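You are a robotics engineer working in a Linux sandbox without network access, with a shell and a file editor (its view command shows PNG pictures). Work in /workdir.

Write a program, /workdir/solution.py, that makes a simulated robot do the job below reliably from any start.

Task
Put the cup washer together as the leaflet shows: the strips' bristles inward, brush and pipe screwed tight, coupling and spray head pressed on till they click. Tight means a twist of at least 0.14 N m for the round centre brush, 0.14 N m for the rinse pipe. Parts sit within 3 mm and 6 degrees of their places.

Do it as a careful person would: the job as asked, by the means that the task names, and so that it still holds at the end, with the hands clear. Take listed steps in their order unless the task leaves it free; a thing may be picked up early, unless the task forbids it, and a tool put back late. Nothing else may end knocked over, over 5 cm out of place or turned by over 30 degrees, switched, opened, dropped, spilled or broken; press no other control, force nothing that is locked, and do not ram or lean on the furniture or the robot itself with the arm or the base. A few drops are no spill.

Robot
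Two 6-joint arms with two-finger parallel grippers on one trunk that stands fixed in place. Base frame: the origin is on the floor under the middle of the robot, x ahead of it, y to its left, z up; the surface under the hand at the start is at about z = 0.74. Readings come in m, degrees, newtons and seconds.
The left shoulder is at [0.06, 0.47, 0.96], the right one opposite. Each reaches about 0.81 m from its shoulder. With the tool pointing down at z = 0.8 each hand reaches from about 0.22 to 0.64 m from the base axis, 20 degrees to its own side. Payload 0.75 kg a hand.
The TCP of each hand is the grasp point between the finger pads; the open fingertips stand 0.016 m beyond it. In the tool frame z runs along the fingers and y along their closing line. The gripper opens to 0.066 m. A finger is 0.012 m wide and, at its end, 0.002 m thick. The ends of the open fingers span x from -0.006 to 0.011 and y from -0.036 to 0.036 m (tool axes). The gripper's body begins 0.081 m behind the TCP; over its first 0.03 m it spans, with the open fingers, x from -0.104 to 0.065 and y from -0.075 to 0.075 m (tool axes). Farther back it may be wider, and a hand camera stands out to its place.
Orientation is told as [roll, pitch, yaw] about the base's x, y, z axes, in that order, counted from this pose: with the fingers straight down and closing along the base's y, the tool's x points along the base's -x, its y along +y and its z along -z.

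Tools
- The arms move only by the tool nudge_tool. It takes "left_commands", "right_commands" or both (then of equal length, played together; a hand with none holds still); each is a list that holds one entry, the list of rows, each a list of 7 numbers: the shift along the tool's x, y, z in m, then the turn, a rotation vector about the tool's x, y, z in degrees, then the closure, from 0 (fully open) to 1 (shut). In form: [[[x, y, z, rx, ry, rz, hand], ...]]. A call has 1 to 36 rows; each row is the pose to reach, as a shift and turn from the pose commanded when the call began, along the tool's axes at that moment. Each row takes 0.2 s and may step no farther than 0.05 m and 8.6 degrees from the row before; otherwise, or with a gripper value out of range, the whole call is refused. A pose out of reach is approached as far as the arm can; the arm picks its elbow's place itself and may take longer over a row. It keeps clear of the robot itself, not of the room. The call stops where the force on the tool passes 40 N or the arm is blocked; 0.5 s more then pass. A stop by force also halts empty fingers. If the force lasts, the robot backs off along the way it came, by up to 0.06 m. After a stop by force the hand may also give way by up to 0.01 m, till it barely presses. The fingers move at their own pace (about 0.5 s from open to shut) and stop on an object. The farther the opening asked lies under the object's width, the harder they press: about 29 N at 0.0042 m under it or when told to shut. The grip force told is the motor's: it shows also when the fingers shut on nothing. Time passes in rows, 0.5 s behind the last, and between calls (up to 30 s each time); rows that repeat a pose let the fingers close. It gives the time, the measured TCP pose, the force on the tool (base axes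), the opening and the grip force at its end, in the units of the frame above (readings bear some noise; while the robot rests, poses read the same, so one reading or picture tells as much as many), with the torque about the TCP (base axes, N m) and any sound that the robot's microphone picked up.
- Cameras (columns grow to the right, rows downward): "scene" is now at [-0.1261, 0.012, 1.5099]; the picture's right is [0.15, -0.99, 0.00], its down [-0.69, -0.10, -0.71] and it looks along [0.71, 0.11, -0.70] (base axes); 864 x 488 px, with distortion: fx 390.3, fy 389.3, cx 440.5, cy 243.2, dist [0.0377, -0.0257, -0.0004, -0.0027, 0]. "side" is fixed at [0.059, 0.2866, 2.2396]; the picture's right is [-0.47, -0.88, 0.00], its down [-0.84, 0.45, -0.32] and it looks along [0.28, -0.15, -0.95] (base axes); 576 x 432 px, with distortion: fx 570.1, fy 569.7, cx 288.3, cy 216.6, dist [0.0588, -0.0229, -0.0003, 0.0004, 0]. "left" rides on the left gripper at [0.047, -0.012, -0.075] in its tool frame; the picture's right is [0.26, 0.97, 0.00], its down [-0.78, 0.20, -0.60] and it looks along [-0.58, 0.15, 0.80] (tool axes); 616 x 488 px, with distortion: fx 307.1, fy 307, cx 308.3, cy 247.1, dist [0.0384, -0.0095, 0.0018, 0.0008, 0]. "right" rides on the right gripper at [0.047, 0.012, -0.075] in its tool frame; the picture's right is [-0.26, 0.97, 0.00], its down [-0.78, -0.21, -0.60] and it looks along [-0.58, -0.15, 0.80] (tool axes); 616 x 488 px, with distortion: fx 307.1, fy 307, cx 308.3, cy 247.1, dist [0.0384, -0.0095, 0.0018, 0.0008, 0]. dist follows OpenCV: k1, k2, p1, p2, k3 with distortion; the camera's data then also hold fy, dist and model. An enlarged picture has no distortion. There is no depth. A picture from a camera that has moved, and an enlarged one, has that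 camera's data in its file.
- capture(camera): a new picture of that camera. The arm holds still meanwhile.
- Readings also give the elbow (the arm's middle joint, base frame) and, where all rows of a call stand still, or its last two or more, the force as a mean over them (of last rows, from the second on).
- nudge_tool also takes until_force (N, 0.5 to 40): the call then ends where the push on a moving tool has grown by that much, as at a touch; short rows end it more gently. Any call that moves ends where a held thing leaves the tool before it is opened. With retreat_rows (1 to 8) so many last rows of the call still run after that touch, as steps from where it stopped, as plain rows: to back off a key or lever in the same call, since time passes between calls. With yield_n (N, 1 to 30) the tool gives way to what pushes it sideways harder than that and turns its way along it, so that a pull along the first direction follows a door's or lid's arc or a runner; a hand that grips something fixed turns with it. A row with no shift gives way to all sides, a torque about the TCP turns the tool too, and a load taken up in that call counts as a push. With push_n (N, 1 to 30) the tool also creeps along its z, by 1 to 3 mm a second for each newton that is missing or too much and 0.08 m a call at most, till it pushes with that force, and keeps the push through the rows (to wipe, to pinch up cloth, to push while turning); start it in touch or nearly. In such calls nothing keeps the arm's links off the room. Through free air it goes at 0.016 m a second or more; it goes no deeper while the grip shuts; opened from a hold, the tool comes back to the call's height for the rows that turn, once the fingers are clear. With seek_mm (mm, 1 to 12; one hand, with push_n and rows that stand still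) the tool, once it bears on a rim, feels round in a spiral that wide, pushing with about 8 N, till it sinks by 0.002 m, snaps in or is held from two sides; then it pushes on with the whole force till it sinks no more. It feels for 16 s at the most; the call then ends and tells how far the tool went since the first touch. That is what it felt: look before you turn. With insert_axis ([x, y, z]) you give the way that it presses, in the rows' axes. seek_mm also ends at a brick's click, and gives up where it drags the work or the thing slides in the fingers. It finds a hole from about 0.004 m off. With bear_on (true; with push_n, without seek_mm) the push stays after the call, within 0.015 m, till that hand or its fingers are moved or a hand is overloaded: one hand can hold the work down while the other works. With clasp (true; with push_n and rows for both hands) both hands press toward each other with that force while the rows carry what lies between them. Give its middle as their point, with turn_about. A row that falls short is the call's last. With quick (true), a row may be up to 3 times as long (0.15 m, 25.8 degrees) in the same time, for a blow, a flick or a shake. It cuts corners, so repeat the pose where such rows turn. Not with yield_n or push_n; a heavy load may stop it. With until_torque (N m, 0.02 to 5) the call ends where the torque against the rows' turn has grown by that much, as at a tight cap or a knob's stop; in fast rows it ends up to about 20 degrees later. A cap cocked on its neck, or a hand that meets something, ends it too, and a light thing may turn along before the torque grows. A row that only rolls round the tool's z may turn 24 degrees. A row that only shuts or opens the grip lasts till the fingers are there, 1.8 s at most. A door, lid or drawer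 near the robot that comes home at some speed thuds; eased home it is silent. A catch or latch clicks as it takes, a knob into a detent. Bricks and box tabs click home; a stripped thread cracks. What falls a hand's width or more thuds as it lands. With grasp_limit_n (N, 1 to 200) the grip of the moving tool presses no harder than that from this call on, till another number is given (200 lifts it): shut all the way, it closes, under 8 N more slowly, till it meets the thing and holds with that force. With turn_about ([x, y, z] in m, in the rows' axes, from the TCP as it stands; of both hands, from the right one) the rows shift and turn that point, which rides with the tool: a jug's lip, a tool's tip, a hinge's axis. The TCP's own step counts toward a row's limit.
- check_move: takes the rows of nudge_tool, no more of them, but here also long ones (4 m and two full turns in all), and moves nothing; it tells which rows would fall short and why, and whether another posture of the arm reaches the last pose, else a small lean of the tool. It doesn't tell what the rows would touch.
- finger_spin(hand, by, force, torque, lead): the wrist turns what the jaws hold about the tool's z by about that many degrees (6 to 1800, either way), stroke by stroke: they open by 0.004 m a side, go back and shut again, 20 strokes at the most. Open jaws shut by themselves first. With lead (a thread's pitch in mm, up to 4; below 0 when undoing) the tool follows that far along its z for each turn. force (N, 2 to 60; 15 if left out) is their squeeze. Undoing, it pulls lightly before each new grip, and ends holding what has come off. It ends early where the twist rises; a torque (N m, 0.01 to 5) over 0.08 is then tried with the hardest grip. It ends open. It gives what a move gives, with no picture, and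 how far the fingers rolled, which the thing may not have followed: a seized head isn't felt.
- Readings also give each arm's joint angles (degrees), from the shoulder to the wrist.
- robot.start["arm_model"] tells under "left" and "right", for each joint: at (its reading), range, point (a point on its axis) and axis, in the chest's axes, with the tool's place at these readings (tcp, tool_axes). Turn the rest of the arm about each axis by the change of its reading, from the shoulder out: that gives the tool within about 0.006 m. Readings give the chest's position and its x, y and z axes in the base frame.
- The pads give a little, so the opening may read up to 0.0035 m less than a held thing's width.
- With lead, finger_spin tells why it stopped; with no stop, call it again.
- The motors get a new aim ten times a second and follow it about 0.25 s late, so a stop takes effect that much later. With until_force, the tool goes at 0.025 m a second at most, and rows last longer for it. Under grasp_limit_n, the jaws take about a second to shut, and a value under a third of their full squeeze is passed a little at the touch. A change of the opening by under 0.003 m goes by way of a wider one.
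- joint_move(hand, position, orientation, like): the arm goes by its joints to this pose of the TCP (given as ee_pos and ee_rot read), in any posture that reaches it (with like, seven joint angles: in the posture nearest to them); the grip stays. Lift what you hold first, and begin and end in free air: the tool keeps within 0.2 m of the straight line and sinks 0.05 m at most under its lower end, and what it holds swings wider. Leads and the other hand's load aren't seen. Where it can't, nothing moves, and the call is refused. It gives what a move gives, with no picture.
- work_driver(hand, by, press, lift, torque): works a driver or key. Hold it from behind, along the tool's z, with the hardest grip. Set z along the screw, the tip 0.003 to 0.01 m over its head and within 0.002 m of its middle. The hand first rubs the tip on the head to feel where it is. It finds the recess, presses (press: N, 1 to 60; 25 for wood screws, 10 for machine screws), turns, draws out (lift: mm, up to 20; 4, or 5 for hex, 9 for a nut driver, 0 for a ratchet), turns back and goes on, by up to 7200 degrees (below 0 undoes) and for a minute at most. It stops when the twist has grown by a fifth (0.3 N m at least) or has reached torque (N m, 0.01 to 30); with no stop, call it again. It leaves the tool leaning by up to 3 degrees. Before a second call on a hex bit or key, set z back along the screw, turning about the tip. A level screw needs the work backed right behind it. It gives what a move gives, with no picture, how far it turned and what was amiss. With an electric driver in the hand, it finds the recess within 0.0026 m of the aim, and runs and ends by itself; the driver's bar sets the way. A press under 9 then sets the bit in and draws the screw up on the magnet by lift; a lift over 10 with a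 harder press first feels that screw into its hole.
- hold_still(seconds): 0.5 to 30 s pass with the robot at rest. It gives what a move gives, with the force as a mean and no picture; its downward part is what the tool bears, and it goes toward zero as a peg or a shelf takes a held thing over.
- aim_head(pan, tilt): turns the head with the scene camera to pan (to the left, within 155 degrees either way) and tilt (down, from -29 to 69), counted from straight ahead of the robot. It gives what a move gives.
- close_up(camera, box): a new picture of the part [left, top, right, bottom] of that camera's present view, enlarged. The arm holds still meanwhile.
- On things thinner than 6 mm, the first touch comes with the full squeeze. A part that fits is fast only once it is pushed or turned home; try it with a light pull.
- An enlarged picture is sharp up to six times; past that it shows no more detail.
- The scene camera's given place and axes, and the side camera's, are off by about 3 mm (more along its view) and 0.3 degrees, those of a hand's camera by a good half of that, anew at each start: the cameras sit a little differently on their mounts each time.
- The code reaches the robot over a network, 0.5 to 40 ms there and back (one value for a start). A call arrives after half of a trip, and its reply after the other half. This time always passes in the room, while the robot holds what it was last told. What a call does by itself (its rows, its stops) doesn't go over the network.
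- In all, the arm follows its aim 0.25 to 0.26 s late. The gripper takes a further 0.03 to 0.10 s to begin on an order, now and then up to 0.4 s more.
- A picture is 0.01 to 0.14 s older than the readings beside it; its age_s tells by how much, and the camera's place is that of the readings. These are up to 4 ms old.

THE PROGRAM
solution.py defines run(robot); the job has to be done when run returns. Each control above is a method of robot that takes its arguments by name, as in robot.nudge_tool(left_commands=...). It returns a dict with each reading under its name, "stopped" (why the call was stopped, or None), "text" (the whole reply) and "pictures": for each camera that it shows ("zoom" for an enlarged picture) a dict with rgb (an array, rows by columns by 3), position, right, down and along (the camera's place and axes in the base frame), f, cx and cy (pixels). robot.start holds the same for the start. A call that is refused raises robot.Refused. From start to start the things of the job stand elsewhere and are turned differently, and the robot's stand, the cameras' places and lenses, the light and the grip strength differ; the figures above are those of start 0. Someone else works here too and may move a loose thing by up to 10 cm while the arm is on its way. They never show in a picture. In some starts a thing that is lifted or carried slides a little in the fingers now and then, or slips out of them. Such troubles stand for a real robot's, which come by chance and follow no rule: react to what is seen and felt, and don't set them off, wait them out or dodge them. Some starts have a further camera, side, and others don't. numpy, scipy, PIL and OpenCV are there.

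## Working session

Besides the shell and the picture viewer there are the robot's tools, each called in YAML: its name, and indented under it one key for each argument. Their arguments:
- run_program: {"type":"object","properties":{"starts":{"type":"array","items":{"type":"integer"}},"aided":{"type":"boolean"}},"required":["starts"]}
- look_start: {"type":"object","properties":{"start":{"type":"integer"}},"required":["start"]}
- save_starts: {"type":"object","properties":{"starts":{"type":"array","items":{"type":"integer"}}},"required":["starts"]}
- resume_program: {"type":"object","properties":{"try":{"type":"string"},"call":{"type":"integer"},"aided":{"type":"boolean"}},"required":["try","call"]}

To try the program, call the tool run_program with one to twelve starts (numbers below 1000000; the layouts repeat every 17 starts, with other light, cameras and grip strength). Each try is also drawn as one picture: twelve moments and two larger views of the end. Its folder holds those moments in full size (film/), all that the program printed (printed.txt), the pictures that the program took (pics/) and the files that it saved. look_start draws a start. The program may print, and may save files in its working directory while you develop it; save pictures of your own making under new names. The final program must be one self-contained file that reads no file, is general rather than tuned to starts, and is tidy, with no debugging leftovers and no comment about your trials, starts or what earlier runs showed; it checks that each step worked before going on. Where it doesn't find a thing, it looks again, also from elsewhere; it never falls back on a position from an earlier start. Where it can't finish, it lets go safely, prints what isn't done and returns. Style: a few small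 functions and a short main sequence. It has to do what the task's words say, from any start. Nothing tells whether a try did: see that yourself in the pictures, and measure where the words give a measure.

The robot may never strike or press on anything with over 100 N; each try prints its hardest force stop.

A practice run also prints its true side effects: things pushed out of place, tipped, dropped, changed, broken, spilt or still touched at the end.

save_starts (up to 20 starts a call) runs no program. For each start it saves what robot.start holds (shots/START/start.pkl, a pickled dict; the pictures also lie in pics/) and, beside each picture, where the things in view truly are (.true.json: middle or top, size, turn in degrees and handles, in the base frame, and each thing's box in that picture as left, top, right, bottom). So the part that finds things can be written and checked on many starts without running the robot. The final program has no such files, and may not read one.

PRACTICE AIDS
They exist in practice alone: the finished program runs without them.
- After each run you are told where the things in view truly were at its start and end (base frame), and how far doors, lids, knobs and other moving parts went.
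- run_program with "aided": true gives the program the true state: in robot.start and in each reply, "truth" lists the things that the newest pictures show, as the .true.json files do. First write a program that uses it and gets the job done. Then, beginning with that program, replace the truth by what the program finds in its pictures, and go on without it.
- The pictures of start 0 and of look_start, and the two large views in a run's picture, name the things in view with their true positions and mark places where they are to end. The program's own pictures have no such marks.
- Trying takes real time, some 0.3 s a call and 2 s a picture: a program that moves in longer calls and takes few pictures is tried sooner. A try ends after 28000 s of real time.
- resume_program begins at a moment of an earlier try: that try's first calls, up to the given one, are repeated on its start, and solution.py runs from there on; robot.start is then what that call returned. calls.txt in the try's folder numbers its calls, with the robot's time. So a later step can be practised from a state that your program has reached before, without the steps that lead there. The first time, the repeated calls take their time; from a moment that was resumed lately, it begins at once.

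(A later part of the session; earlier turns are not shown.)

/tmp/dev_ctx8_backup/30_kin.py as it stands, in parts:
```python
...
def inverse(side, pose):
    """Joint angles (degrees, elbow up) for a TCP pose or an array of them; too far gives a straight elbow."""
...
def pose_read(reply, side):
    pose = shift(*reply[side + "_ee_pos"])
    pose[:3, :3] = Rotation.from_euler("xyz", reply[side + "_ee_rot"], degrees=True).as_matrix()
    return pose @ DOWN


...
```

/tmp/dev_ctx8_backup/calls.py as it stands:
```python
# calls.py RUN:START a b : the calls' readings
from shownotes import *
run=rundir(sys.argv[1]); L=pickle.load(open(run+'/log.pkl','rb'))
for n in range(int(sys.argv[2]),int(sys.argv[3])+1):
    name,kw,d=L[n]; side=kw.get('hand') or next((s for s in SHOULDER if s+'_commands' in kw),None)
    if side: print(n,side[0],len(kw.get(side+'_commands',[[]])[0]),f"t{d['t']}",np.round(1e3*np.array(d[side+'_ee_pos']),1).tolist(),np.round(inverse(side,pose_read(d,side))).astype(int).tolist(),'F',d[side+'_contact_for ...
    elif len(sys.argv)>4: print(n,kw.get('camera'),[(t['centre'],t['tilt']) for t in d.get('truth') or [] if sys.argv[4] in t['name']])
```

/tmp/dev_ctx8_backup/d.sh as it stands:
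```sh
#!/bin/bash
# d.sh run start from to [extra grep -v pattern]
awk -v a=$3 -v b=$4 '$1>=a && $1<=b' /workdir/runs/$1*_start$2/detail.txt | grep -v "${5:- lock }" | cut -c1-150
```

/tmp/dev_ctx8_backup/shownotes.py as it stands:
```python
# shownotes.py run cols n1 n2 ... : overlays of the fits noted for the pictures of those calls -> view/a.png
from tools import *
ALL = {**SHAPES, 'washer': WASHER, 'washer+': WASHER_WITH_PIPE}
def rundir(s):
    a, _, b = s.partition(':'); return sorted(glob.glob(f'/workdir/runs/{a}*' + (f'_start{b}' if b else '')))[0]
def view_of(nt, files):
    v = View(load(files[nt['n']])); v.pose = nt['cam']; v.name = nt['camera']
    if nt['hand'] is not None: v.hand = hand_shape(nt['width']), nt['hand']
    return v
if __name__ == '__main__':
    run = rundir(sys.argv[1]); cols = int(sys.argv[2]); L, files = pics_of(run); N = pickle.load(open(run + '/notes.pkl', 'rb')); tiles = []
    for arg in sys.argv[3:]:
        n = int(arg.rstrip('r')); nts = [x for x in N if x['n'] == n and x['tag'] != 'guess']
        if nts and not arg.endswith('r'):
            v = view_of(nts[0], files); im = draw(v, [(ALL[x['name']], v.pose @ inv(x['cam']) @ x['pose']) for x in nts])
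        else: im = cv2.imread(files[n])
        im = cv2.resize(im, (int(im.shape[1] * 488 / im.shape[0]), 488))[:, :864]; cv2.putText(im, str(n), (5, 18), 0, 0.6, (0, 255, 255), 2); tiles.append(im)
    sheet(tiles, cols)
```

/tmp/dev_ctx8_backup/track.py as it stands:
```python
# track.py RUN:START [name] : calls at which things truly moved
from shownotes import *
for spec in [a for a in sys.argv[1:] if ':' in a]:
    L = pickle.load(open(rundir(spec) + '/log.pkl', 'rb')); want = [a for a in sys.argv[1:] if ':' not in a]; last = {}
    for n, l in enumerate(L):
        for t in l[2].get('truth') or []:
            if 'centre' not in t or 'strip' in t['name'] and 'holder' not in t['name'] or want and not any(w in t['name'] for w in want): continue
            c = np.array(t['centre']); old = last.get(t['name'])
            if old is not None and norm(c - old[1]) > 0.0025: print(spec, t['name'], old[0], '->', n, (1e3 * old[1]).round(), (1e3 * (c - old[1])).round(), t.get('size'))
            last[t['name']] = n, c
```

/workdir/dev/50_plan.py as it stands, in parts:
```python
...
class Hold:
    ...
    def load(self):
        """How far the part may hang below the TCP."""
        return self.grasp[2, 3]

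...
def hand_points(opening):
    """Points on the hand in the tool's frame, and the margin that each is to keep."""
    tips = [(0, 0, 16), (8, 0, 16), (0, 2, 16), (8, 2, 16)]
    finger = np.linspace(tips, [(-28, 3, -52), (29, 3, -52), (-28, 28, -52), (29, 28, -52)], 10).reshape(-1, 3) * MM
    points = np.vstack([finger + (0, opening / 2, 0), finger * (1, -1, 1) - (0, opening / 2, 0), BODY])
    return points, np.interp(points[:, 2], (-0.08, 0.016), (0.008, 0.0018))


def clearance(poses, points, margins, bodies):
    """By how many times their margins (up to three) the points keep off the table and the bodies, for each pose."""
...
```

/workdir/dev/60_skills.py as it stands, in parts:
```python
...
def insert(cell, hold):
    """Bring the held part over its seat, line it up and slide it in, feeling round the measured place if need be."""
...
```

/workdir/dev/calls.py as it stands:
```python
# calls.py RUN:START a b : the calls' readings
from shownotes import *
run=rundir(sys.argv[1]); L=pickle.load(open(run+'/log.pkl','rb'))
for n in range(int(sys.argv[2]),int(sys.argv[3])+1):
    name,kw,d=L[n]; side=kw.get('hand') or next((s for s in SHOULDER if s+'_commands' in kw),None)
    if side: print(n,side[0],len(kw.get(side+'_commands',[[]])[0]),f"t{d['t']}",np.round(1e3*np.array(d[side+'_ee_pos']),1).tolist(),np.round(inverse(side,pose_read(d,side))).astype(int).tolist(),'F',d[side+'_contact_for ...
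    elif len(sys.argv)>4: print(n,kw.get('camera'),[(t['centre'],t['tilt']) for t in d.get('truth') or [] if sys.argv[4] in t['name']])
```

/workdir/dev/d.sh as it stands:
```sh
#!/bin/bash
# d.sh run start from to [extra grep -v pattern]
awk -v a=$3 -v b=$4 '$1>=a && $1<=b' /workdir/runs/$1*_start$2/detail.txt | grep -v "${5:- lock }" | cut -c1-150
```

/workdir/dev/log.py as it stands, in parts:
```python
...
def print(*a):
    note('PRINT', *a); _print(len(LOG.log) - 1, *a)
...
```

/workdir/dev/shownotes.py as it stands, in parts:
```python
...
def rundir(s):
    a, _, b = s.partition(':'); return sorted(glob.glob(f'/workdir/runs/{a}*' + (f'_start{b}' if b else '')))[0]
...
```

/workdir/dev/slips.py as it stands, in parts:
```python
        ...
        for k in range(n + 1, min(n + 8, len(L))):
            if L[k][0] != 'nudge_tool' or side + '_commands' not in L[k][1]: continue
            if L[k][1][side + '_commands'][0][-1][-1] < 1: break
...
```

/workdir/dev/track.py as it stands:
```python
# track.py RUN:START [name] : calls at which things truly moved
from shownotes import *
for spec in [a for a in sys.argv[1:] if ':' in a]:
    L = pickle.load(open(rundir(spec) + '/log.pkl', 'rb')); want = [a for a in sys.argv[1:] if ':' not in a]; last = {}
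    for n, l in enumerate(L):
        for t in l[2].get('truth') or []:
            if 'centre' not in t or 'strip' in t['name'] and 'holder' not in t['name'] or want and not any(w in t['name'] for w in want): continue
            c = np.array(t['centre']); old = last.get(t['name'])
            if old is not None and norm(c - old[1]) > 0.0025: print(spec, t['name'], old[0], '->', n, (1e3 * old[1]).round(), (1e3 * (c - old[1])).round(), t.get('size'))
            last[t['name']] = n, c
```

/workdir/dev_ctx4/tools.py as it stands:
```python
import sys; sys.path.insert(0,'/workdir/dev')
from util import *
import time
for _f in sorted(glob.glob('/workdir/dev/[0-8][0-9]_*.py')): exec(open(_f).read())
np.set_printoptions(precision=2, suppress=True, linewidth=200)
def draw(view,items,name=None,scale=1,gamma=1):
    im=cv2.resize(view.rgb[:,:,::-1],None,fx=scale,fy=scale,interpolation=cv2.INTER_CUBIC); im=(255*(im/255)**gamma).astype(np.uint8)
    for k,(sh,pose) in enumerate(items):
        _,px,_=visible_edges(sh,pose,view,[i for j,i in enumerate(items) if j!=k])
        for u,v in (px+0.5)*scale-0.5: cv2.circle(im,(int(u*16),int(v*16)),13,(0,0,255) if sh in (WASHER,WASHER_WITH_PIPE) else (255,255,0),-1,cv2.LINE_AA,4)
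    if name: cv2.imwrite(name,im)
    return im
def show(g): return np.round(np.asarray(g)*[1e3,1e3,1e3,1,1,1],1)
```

```bash
cd /workdir && export OMP_NUM_THREADS=1 OPENBLAS_NUM_THREADS=1 && python3 dev/calls.py 022:140 95 106 | cut -c1-150; python3 dev/calls.py 022:140 135 141 | cut -c1-150; python3 dev/track.py 022:140 brush cage rest coupling | cut -c1-110 | head -30; python3 - <<'E'
import sys; sys.path.insert(0,'/workdir/dev')
from shownotes import *
L=pickle.load(open(rundir('022:140')+'/log.pkl','rb'))
for n in (103,105): print(L[n][2]['right_moment'], pose_read(L[n][2],'right').round(2))
E
```

```text
95 r 5 t214.5 [331.0, -315.1, 818.5] [52, 10, 144, -79, 36, -66] F [-0.1, 0.2, -0.6] w 0.0424 0.1 
97 r 5 t215.5 [332.7, -312.5, 819.2] [52, 10, 145, -81, 36, -64] F [1.1, -0.1, -0.2] w 0.0424 0.1 
98 r 5 t216.5 [328.4, -318.0, 816.6] [52, 10, 144, -78, 36, -66] F [-0.1, 0.3, 1.3] w 0.0424 0.1 
99 r 5 t217.4 [321.3, -329.0, 813.3] [51, 10, 145, -72, 38, -68] F [-1.9, -1.5, 0.1] w 0.0424 0.0 
101 r 9 t218.5 [321.4, -329.0, 813.2] [51, 10, 145, -72, 38, -68] F [-0.7, 0.1, 0.6] w 0.0424 0.1 
102 r 9 t220.2 [316.8, -334.9, 815.8] [51, 9, 144, -67, 39, -73] F [0.6, 0.9, 1.9] w 0.0424 0.0 
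103 r 9 t222.0 [306.3, -339.9, 812.9] [52, 9, 145, -63, 39, -75] F [-0.7, 0.6, 0.4] w 0.0424 0.1 
104 r 9 t224.3 [300.4, -344.5, 809.3] [52, 9, 146, -63, 39, -76] F [-0.7, -0.6, 1.0] w 0.0424 0.0 
105 r 9 t226.7 [293.2, -347.0, 807.2] [52, 9, 146, -61, 39, -77] F [0.8, 0.2, 1.2] w 0.0424 0.0 
106 r 11 t228.8 [285.7, -351.5, 804.3] [52, 9, 147, -58, 39, -79] F [0.4, 0.6, 1.2] w 0.0424 0.1 
135 r 23 t306.1 [323.6, -315.5, 809.7] [60, 19, 149, -98, 50, 124] F [0.2, 0.1, 0.2] w 0.0424 0.1 
137 r 4 t307.8 [325.0, -314.6, 797.0] [61, 24, 148, -101, 52, 131] F [-0.1, 1.9, -0.5] w 0.0424 0.1 
138 r 4 t309.1 [326.6, -315.8, 800.3] [61, 23, 148, -101, 53, 131] F [-0.7, -0.8, 0.0] w 0.0424 0.0 
139 r 4 t310.5 [328.9, -312.4, 803.3] [61, 23, 148, -101, 53, 131] F [0.4, 0.4, -1.0] w 0.0424 0.1 
141 l 4 t312.2 [276.5, 542.6, 1079.5] [22, -24, 110, -4, 95, 2] F [0.1, 0.4, -0.2] w 0.066 0.1 
022:140 brass hose coupling 34 -> 35 [341. -19. 768.] [-1. -1. 12.] [0.028, 0.028, 0.056]
022:140 brass hose coupling 35 -> 36 [340. -20. 780.] [  0.  -1. 206.] [0.028, 0.028, 0.056]
022:140 brass hose coupling 36 -> 37 [340. -21. 986.] [ -46. -190. -186.] [0.028, 0.028, 0.056]
022:140 brass hose coupling 37 -> 38 [ 294. -211.  800.] [  0.   0. -25.] [0.028, 0.028, 0.056]
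022:140 brass hose coupling 38 -> 39 [ 294. -211.  775.] [ 0.  0. -7.] [0.028, 0.028, 0.056]
022:140 round centre brush 77 -> 78 [ 555. -279.  832.] [-1.  0. 29.] [0.056, 0.056, 0.151]
022:140 round centre brush 78 -> 79 [ 554. -279.  861.] [-35. -23. 172.] [0.056, 0.056, 0.151]
022:140 orange tablet cage 79 -> 80 [ 369. -352.  759.] [-55. -30.  -7.] [0.024, 0.024, 0.038]
022:140 round centre brush 79 -> 80 [ 519. -302. 1033.] [-122.   -1. -265.] [0.056, 0.056, 0.151]
022:140 orange tablet cage 80 -> 81 [ 314. -382.  752.] [3. 0. 0.] [0.024, 0.024, 0.038]
022:140 round centre brush 136 -> 137 [ 397. -303.  768.] [  6. -32.   0.] [0.056, 0.056, 0.151]
022:140 round centre brush 137 -> 138 [ 403. -335.  768.] [ 1. -6.  0.] [0.056, 0.056, 0.151]
022:140 round centre brush 160 -> 161 [ 404. -340.  768.] [ 0. -2. 35.] [0.056, 0.056, 0.151]
022:140 round centre brush 161 -> 162 [ 404. -342.  803.] [ -1.  -1. 285.] [0.056, 0.056, 0.151]
022:140 round centre brush 163 -> 164 [ 403. -343. 1088.] [ -6. 406. -97.] [0.056, 0.056, 0.151]
022:140 round centre brush 168 -> 169 [397.  63. 992.] [ -9.   0. -21.] [0.056, 0.056, 0.151]
022:140 round centre brush 169 -> 170 [388.  63. 971.] [1. 0. 3.] [0.056, 0.056, 0.151]
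022:140 round centre brush 170 -> 171 [389.  63. 974.] [-4.  0. -1.] [0.056, 0.056, 0.151]
022:140 round centre brush 174 -> 175 [385.  63. 973.] [3. 0. 8.] [0.056, 0.056, 0.151]
022:140 round centre brush 175 -> 176 [388.  63. 981.] [ 1.  0. -3.] [0.056, 0.056, 0.151]
022:140 round centre brush 176 -> 177 [389.  63. 978.] [  -2.    0. -101.] [0.056, 0.056, 0.151]
022:140 round centre brush 177 -> 178 [387.  63. 877.] [ 1.  0. -3.] [0.056, 0.056, 0.151]
022:140 round centre brush 178 -> 179 [388.  63. 874.] [-1.  1. -4.] [0.056, 0.056, 0.151]
022:140 round centre brush 179 -> 180 [387.  64. 870.] [ 1.  0. -3.] [0.056, 0.056, 0.151]
022:140 round centre brush 180 -> 181 [388.  64. 867.] [ 1.  1. -5.] [0.056, 0.056, 0.151]
[-0.04, 0.01, 0.0] [[ 0.87 -0.05  0.49  0.31]
 [ 0.1  -0.95 -0.28 -0.34]
 [ 0.49  0.3  -0.82  0.81]
 [ 0.    0.    0.    1.  ]]
[-0.02, -0.03, 0.01] [[ 0.89 -0.04  0.46  0.29]
 [ 0.11 -0.95 -0.3  -0.35]
 [ 0.45  0.31 -0.84  0.81]
 [ 0.    0.    0.    1.  ]]
```

```bash
cd /workdir && export OMP_NUM_THREADS=1 OPENBLAS_NUM_THREADS=1 && python3 - <<'E'
import sys, re, collections; sys.path.insert(0,'/workdir/dev')
from shownotes import *
L=pickle.load(open(rundir('022:140')+'/log.pkl','rb'))
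print(L[101][2]['text'][:700]); print([k for k in L[101][2]])
print(np.array(L[101][1]['right_commands'][0]).round(3)[-1], L[101][2]['bias'])
C=collections.Counter()
for run in sorted(glob.glob('runs/02[12]*')):
    L=pickle.load(open(run+'/log.pkl','rb'))
    for n,l in enumerate(L):
        for line in l[2].get('text','').split('\n'):
            if not re.match(r'(left|right)_|chest|head pan|t:', line) and l[0]=='nudge_tool':
                key=re.sub(r'[-\d.]+','#',line)[:150]; C[key]+=1
for k,c in C.most_common(25): print(c,k)
E
```

```text
t: 218.5
left_ee_pos: [0.2765, 0.5416, 1.081]
left_ee_rot: [-3.6, 1.0, 19.5]
left_contact_force: [0.2, -0.6, 0.7]
left_moment: [0.0, 0.03, 0.02]
left_gripper_width: 0.066
left_grasp_force: 0.1
left_joint angles: [-21.4, -24.0, 0.0, 109.8, 3.6, 95.3, -1.7]
left_elbow: [-0.0027, 0.4449, 1.258]
right_ee_pos: [0.3214, -0.329, 0.8132]
right_ee_rot: [18.9, 32.7, -170.4]
right_contact_force: [-0.7, 0.1, 0.6]
right_moment: [0.01, 0.03, 0.01]
right_gripper_width: 0.0424
right_grasp_force: 0.1
right_joint angles: [51.4, 10.6, 0.0, 144.4, -72.2, 37.8, -68.5]
right_elbow: [0.131, -0.381, 1.2441]
right hand out of reach, approached as far as the arm can: row 1 (row 1: the arm would meet the robot's body;
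['stopped', 'text', 't', 'left_ee_pos', 'left_ee_rot', 'left_contact_force', 'left_moment', 'left_gripper_width', 'left_grasp_force', 'left_joint angles', 'left_elbow', 'right_ee_pos', 'right_ee_rot', 'right_contact_force', 'right_moment', 'right_gripper_width', 'right_grasp_force', 'right_joint angles', 'right_elbow', 'right hand out of reach, approached as far as the arm can', "right joints allow a turn about the tool's z of", 'chest position', 'chest axes', 'head pan, tilt', 'truth', 'pictures', 'rig', 'bias']
[-0.03 -0.01  0.03 -0.34  1.31 -0.18  0.36] {'left': array([ 0.21, -0.12,  0.31,  0.  , -0.17, -0.  ]), 'right': array([-0.7 ,  1.03,  1.18, -1.52, -1.25,  1.44])}
4423 right joints allow a turn about the tool's z of: [#, #]
4102 left joints allow a turn about the tool's z of: [#, #]
24 stopped in row # (left hand): the torque grew by the amount asked; the commanded pose is now the measured one
21 heard: snap
21 stopped in row # (right hand): the torque grew by the amount asked; the commanded pose is now the measured one
20 right hand out of reach, approached as far as the arm can: row # (row #: the arm would meet the robot's body; short by # m and # degrees)
7 heard: thud
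3 stopped in row # (left hand): the held thing left the tool; the commanded pose is now the measured one
3 stopped in row # (right hand): the held thing left the tool; the commanded pose is now the measured one
2 heard: pop
```

```bash
cd /workdir && export OMP_NUM_THREADS=1 OPENBLAS_NUM_THREADS=1 && python3 - <<'E'
import sys, re, collections; sys.path.insert(0,'/workdir/dev')
from shownotes import *
for run in sorted(glob.glob('runs/019*')+glob.glob('runs/02[012]*')):
    L=pickle.load(open(run+'/log.pkl','rb'))
    for n,l in enumerate(L):
        for line in l[2].get('text','').split('\n'):
            if 'out of reach' in line or 'pop' in line:
                side='left' if 'left_commands' in l[1] else 'right'; T=pose_read(l[2],side)
                print(run[5:],n,line[:5],line[58:170], (T[:3,3]*1e3).round(), 'z',T[:3,2].round(1),'x',T[:3,0].round(1), inverse(side,T).round(), round(clearance(T[None],*hand_points(0.04),[])[0],1))
E
```

```text
019_start60 54 left  row 1 (row 1: the arm would meet the robot's body; short by 0.009 m and 1.0 degrees) [258. -50. 755.] z [ 0.1 -0.1 -1. ] x [-0.2  1.  -0.1] [-69.  50.  71.  -0.  51.   7.] -1.5
021_start104 355 heard  [296. 168. 804.] z [ 0.  0. -1.] x [ 1.  -0.2  0. ] [-53.  22. 113.   3.  45. 138.] 3.0
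021_start115 322 heard  [281. 164. 802.] z [-0. -0. -1.] x [ 0.1 -1.   0. ] [ -54.   22.  114.   -1.   44. -150.] 3.0
022_start137 302 right  row 4 (row 4: the arm would meet the robot's body; short by 0.013 m and 0.0 degrees) [303.  44. 780.] z [ 0.3  0.1 -0.9] x [0.9 0.2 0.3] [  70.   50.   68.  -20.   55. -113.] 0.4
022_start137 303 right  row 2 (row 2: the arm would meet the robot's body; short by 0.008 m and 0.0 degrees) [303.  43. 780.] z [ 0.3  0.1 -0.9] x [0.9 0.2 0.3] [  70.   50.   68.  -20.   55. -113.] 0.5
022_start137 304 right  row 2 (row 2: the arm would meet the robot's body; short by 0.007 m and 0.0 degrees) [303.  43. 780.] z [ 0.3  0.1 -0.9] x [0.9 0.2 0.3] [  70.   50.   68.  -20.   55. -113.] 0.4
022_start137 305 right  row 2 (row 2: the arm would meet the robot's body; short by 0.007 m and 0.0 degrees) [303.  43. 780.] z [ 0.3  0.1 -0.9] x [0.9 0.2 0.3] [  70.   50.   68.  -20.   55. -113.] 0.4
022_start137 306 right  row 2 (row 2: the arm would meet the robot's body; short by 0.008 m and 0.0 degrees) [303.  42. 780.] z [ 0.3  0.1 -0.9] x [0.9 0.2 0.3] [  70.   50.   68.  -20.   55. -112.] 0.4
022_start137 307 right  row 2 (row 2: the arm would meet the robot's body; short by 0.009 m and 0.0 degrees) [303.  42. 780.] z [ 0.3  0.  -0.9] x [0.9 0.2 0.3] [  70.   50.   68.  -20.   55. -112.] 0.4
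022_start137 325 right  row 3 (row 3: the arm would meet the robot's body; short by 0.003 m and 0.0 degrees) [306.  49. 782.] z [ 0.3  0.1 -0.9] x [0.9 0.2 0.3] [  70.   49.   68.  -20.   52. -112.] 0.5
022_start137 326 right  row 3 (row 3: the arm would meet the robot's body; short by 0.008 m and 1.0 degrees) [306.  49. 782.] z [ 0.3  0.1 -0.9] x [0.9 0.2 0.3] [  70.   49.   68.  -20.   52. -112.] 0.5
022_start137 327 right  row 3 (row 3: the arm would meet the robot's body; short by 0.009 m and 1.0 degrees) [306.  49. 783.] z [ 0.3  0.1 -0.9] x [0.9 0.2 0.3] [  70.   49.   68.  -20.   53. -112.] 0.5
022_start137 328 right  row 3 (row 3: the arm would meet the robot's body; short by 0.008 m and 1.0 degrees) [306.  49. 783.] z [ 0.3  0.1 -0.9] x [0.9 0.2 0.3] [  70.   49.   68.  -20.   53. -112.] 0.5
022_start137 329 right  row 3 (row 3: the arm would meet the robot's body; short by 0.01 m and 1.0 degrees) [306.  48. 782.] z [ 0.3  0.1 -0.9] x [0.9 0.2 0.3] [  70.   49.   68.  -20.   53. -112.] 0.4
022_start137 330 right  row 2 (row 2: the arm would meet the robot's body; short by 0.008 m and 1.0 degrees) [306.  48. 782.] z [ 0.3  0.1 -0.9] x [0.9 0.2 0.3] [  70.   50.   68.  -20.   53. -112.] 0.5
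022_start140 97 right  row 1 (row 1: the arm would meet the robot's body; short by 0.011 m and 3.0 degrees) [ 333. -312.  819.] z [ 0.6 -0.2 -0.8] x [0.8 0.2 0.6] [ 52.  10. 145. -81.  36. -64.] 0.1
022_start140 98 right  row 2 (row 2: the arm would meet the robot's body; short by 0.006 m and 2.0 degrees) [ 328. -318.  817.] z [ 0.6 -0.2 -0.8] x [0.8 0.2 0.6] [ 52.  10. 144. -78.  36. -66.] 0.2
022_start140 99 right  row 2 (row 2: the arm would meet the robot's body; short by 0.007 m and 4.0 degrees) [ 321. -329.  813.] z [ 0.6 -0.2 -0.8] x [0.8 0.1 0.5] [ 51.  10. 145. -72.  38. -68.] -0.1
022_start140 101 right  row 1 (row 1: the arm would meet the robot's body; short by 0.011 m and 5.0 degrees) [ 321. -329.  813.] z [ 0.6 -0.2 -0.8] x [0.8 0.1 0.5] [ 51.  10. 145. -72.  38. -68.] -0.1
022_start140 102 right  row 6 (row 6: the arm would meet the robot's body; short by 0.007 m and 2.0 degrees) [ 317. -335.  816.] z [ 0.5 -0.3 -0.8] x [0.8 0.1 0.5] [ 51.   9. 144. -67.  39. -73.] -0.2
022_start140 103 right  row 6 (row 6: the arm would meet the robot's body; short by 0.004 m and 1.0 degrees) [ 306. -340.  813.] z [ 0.5 -0.3 -0.8] x [0.9 0.1 0.5] [ 52.   9. 145. -63.  39. -75.] -0.1
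022_start140 105 right  row 9 (row 9: the arm would meet the robot's body; short by 0.007 m and 1.0 degrees) [ 293. -347.  807.] z [ 0.5 -0.3 -0.8] x [0.9 0.1 0.4] [ 52.   9. 146. -61.  39. -77.] -0.1
022_start140 106 right  row 8 (row 8: the arm would meet the robot's body; short by 0.003 m and 1.0 degrees) [ 286. -352.  804.] z [ 0.4 -0.3 -0.8] x [0.9 0.1 0.4] [ 52.   9. 147. -58.  39. -79.] -0.0
```

```bash
cd /workdir && export OMP_NUM_THREADS=1 OPENBLAS_NUM_THREADS=1 && dev/d.sh 021 104 345 368; python3 dev/calls.py 021:104 351 360 | cut -c1-130; dev/d.sh 021 115 312 335; python3 dev/calls.py 021:115 318 328 | cut -c1-130; python3 - <<'E'
import sys; sys.path.insert(0,'/workdir/dev')
from shownotes import *
for spec in ('021:104','021:115'):
    L=pickle.load(open(rundir(spec)+'/log.pkl','rb')); last=None
    for n,l in enumerate(L):
        for t in l[2].get('truth') or []:
            if 'coupling' in t['name'] and (t['centre'][2],t['tilt'])!=last: last=(t['centre'][2],t['tilt']); print(n,last,end='; ')
    print(); print([t for t in L[-1][2].get('truth') or L[-2][2].get('truth') or [] if 'coupling' in t['name']])
E
```

```text
347 t728 towed [0.7 -2.1 -0 0 0 -3.1]
347 t728 plan 0.75 ['coupling'] 6 []
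353 t743 took left coupling 0.0267 0.028
354 t745 dragged [2.7 1.4 0.3 -0 -0.3 0.4] [-2.07 7.73 8.82e-15] 0.0265
355 t747 HEARD heard: pop
355 t747 dragged [3.9 -3.1 3.6 -0.8 -0.6 0.2] [-2.75 7.38 8.82e-15] 0.0265
356 t749 dragged [3.5 -5.4 6.1 -1.3 -1 -0.1] [-3.73 8.16 8.82e-15] 0.0265
357 t751 dragged [2.2 -5.6 6.4 -1.2 -1.2 0.2] [-4.6 9.52 8.82e-15] 0.0265
358 t753 dragged [2.2 -5.1 6.6 -1.2 -0.8 -0.3] [-5.14 10.9 8.82e-15] 0.0265
359 t754 dragged [1.7 -3.9 4.3 -0.9 -0.7 -0.2] [-5.69 12.2 8.82e-15] 0.0265
366 t769 towed [0.4 -5.2 -0 0 0 -0.9]
366 t769 hold strip left 20 0.024
368 t774 spot l strip 0.94 [7.4 2 -0.1 1 -2.5 -2.5]
352 l 8 t742.0 [302.7, 132.4, 799.9] [-56, 28, 104, 3, 49, 131] F [1.3, -1.9, -1.1] w 0.0435 0.1 
353 l 3 t743.3 [302.7, 132.2, 799.9] [-55, 28, 104, 3, 49, 131] F [0.9, -0.7, -0.8] w 0.0267 33.6 
354 l 6 t745.1 [300.2, 153.0, 800.3] [-54, 25, 108, 4, 47, 134] F [3.3, -8.7, -0.5] w 0.0265 33.1 
355 l 6 t746.8 [296.1, 167.9, 803.6] [-53, 22, 113, 3, 45, 138] F [4.9, -9.0, 1.1] w 0.0265 33.3 
356 l 7 t748.8 [290.4, 185.0, 806.1] [-52, 19, 117, 3, 43, 141] F [5.8, -11.6, 1.9] w 0.0265 32.9 
357 l 7 t750.7 [283.9, 204.3, 806.5] [-51, 17, 122, 3, 41, 144] F [5.5, -11.5, 2.3] w 0.0265 33.4 
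358 l 7 t752.6 [278.7, 224.3, 806.8] [-49, 14, 126, 3, 39, 149] F [5.2, -12.1, 0.8] w 0.0265 33.3 
359 l 5 t754.2 [278.2, 225.5, 804.5] [-49, 15, 126, 3, 39, 149] F [6.1, -12.3, 1.8] w 0.0265 32.8 
360 l 4 t755.5 [278.7, 225.3, 804.1] [-49, 15, 126, 3, 39, 149] F [0.3, -1.7, -1.7] w 0.0265 33.1 
313 t632 towed [-2.7 -6 0 0 0 -0.5]
313 t632 plan 0.7 ['coupling'] 4 []
321 t648 took left coupling 0.027 0.028
322 t649 HEARD heard: pop
322 t649 dragged [1 -4.3 3.3 -0.9 -0.7 -0.4] [-2.05 7.73 0] 0.027
323 t651 dragged [2.5 -6.3 5.6 -1.4 -1 -0.1] [-2.29 8.81 0] 0.027
324 t653 dragged [3.7 -5.5 5.6 -1.5 -1 -0.1] [-2.92 10.4 0] 0.027
325 t655 dragged [2.5 -2.2 2.7 -0.6 -0.6 -0.1] [-3.86 11.8 0] 0.027
332 t666 towed [1.6 -4.7 -0 0 0 -0.6]
332 t666 hold strip left 15 0.006
334 t671 spot l strip 0.86 [1 -8.8 2.3 -3.1 -1.7 3.3]
318 l 4 t644.0 [286.0, 148.3, 848.8] [-54, 18, 108, -1, 54, -153] F [0.1, -0.2, 0.1] w 0.0437 0.0 
320 l 8 t646.3 [285.5, 149.0, 798.6] [-54, 25, 110, -1, 46, -152] F [-0.7, 0.5, 0.8] w 0.0437 0.0 
321 l 3 t647.7 [285.4, 149.3, 798.6] [-54, 25, 110, -1, 46, -153] F [-1.0, 1.8, 1.7] w 0.027 32.6 
322 l 6 t649.4 [281.4, 164.3, 802.0] [-54, 22, 114, -1, 44, -150] F [2.6, -10.7, -1.5] w 0.027 33.6 
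323 l 7 t651.3 [277.9, 181.6, 804.3] [-52, 19, 118, -1, 42, -148] F [2.5, -12.8, 1.2] w 0.027 33.1 
324 l 7 t653.3 [274.1, 201.7, 804.4] [-51, 16, 123, -1, 40, -146] F [2.8, -12.4, 1.5] w 0.027 33.3 
325 l 5 t654.8 [272.8, 205.0, 801.5] [-51, 17, 123, -1, 40, -146] F [4.8, -12.4, 0.6] w 0.027 33.7 
326 l 4 t656.1 [273.7, 203.9, 801.2] [-51, 17, 123, -1, 40, -146] F [-0.1, 0.0, -0.6] w 0.027 32.9 
327 l 3 t657.5 [273.9, 204.1, 801.2] [-51, 17, 123, -1, 40, -146] F [0.6, -0.9, -0.2] w 0.036 0.2 
328 l 6 t659.2 [275.2, 202.3, 828.3] [-51, 13, 122, -1, 44, -146] F [0.7, 0.1, 0.3] w 0.036 0.1 
0 (0.768, 0); 81 (0.78, 0); 82 (0.987, 0); 83 (0.846, 1); 84 (0.799, 1); 85 (0.772, 1); 86 (0.768, 1); 87 (0.768, 0); 88 (0.768, 1); 89 (0.768, 0); 206 (0.768, 1); 207 (0.777, 1); 208 (0.991, 1); 210 (0.986, 1); 211 (0.853, 1); 216 (0.831, 0); 220 (0.829, 0); 221 (0.822, 0); 222 (0.817, 0); 223 (0.809, 0); 224 (0.808, 0); 355 (0.812, 1); 356 (0.814, 1); 358 (0.815, 1); 359 (0.812, 1); 361 (0.809, 0); 592 (0.81, 0); 593 (0.809, 0); 594 (0.808, 0); 
[{'name': 'brass hose coupling', 'centre': [0.275, 0.085, 0.808], 'size': [0.028, 0.028, 0.056], 'yaw': -164.0, 'tilt': 0, 'foot_top_z': [0.78, 0.836]}]
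0 (0.768, 0); 179 (0.779, 1); 180 (0.987, 1); 182 (0.846, 0); 187 (0.828, 1); 188 (0.828, 0); 189 (0.829, 0); 193 (0.828, 1); 194 (0.827, 1); 195 (0.83, 1); 196 (0.828, 0); 197 (0.827, 0); 198 (0.831, 0); 199 (0.829, 1); 200 (0.825, 1); 201 (0.819, 1); 203 (0.819, 0); 204 (0.815, 0); 205 (0.809, 0); 206 (0.808, 0); 322 (0.811, 0); 323 (0.814, 1); 324 (0.813, 1); 325 (0.811, 0); 326 (0.81, 0); 327 (0.809, 0); 731 (0.808, 0); 
[{'name': 'brass hose coupling', 'centre': [0.275, 0.064, 0.808], 'size': [0.028, 0.028, 0.056], 'yaw': -45.0, 'tilt': 0, 'foot_top_z': [0.78, 0.836]}]
```

```bash
cd /workdir && wc -l dev/[0-9][0-9]_*.py
```

```text
   72 dev/10_geometry.py
  272 dev/20_fit.py
   68 dev/25_shapes.py
   66 dev/30_kin.py
   97 dev/40_arm.py
   90 dev/45_rig.py
  292 dev/50_plan.py
  269 dev/55_find.py
  249 dev/60_skills.py
  106 dev/70_fasten.py
  228 dev/75_tow.py
  132 dev/90_main.py
 1941 total
```

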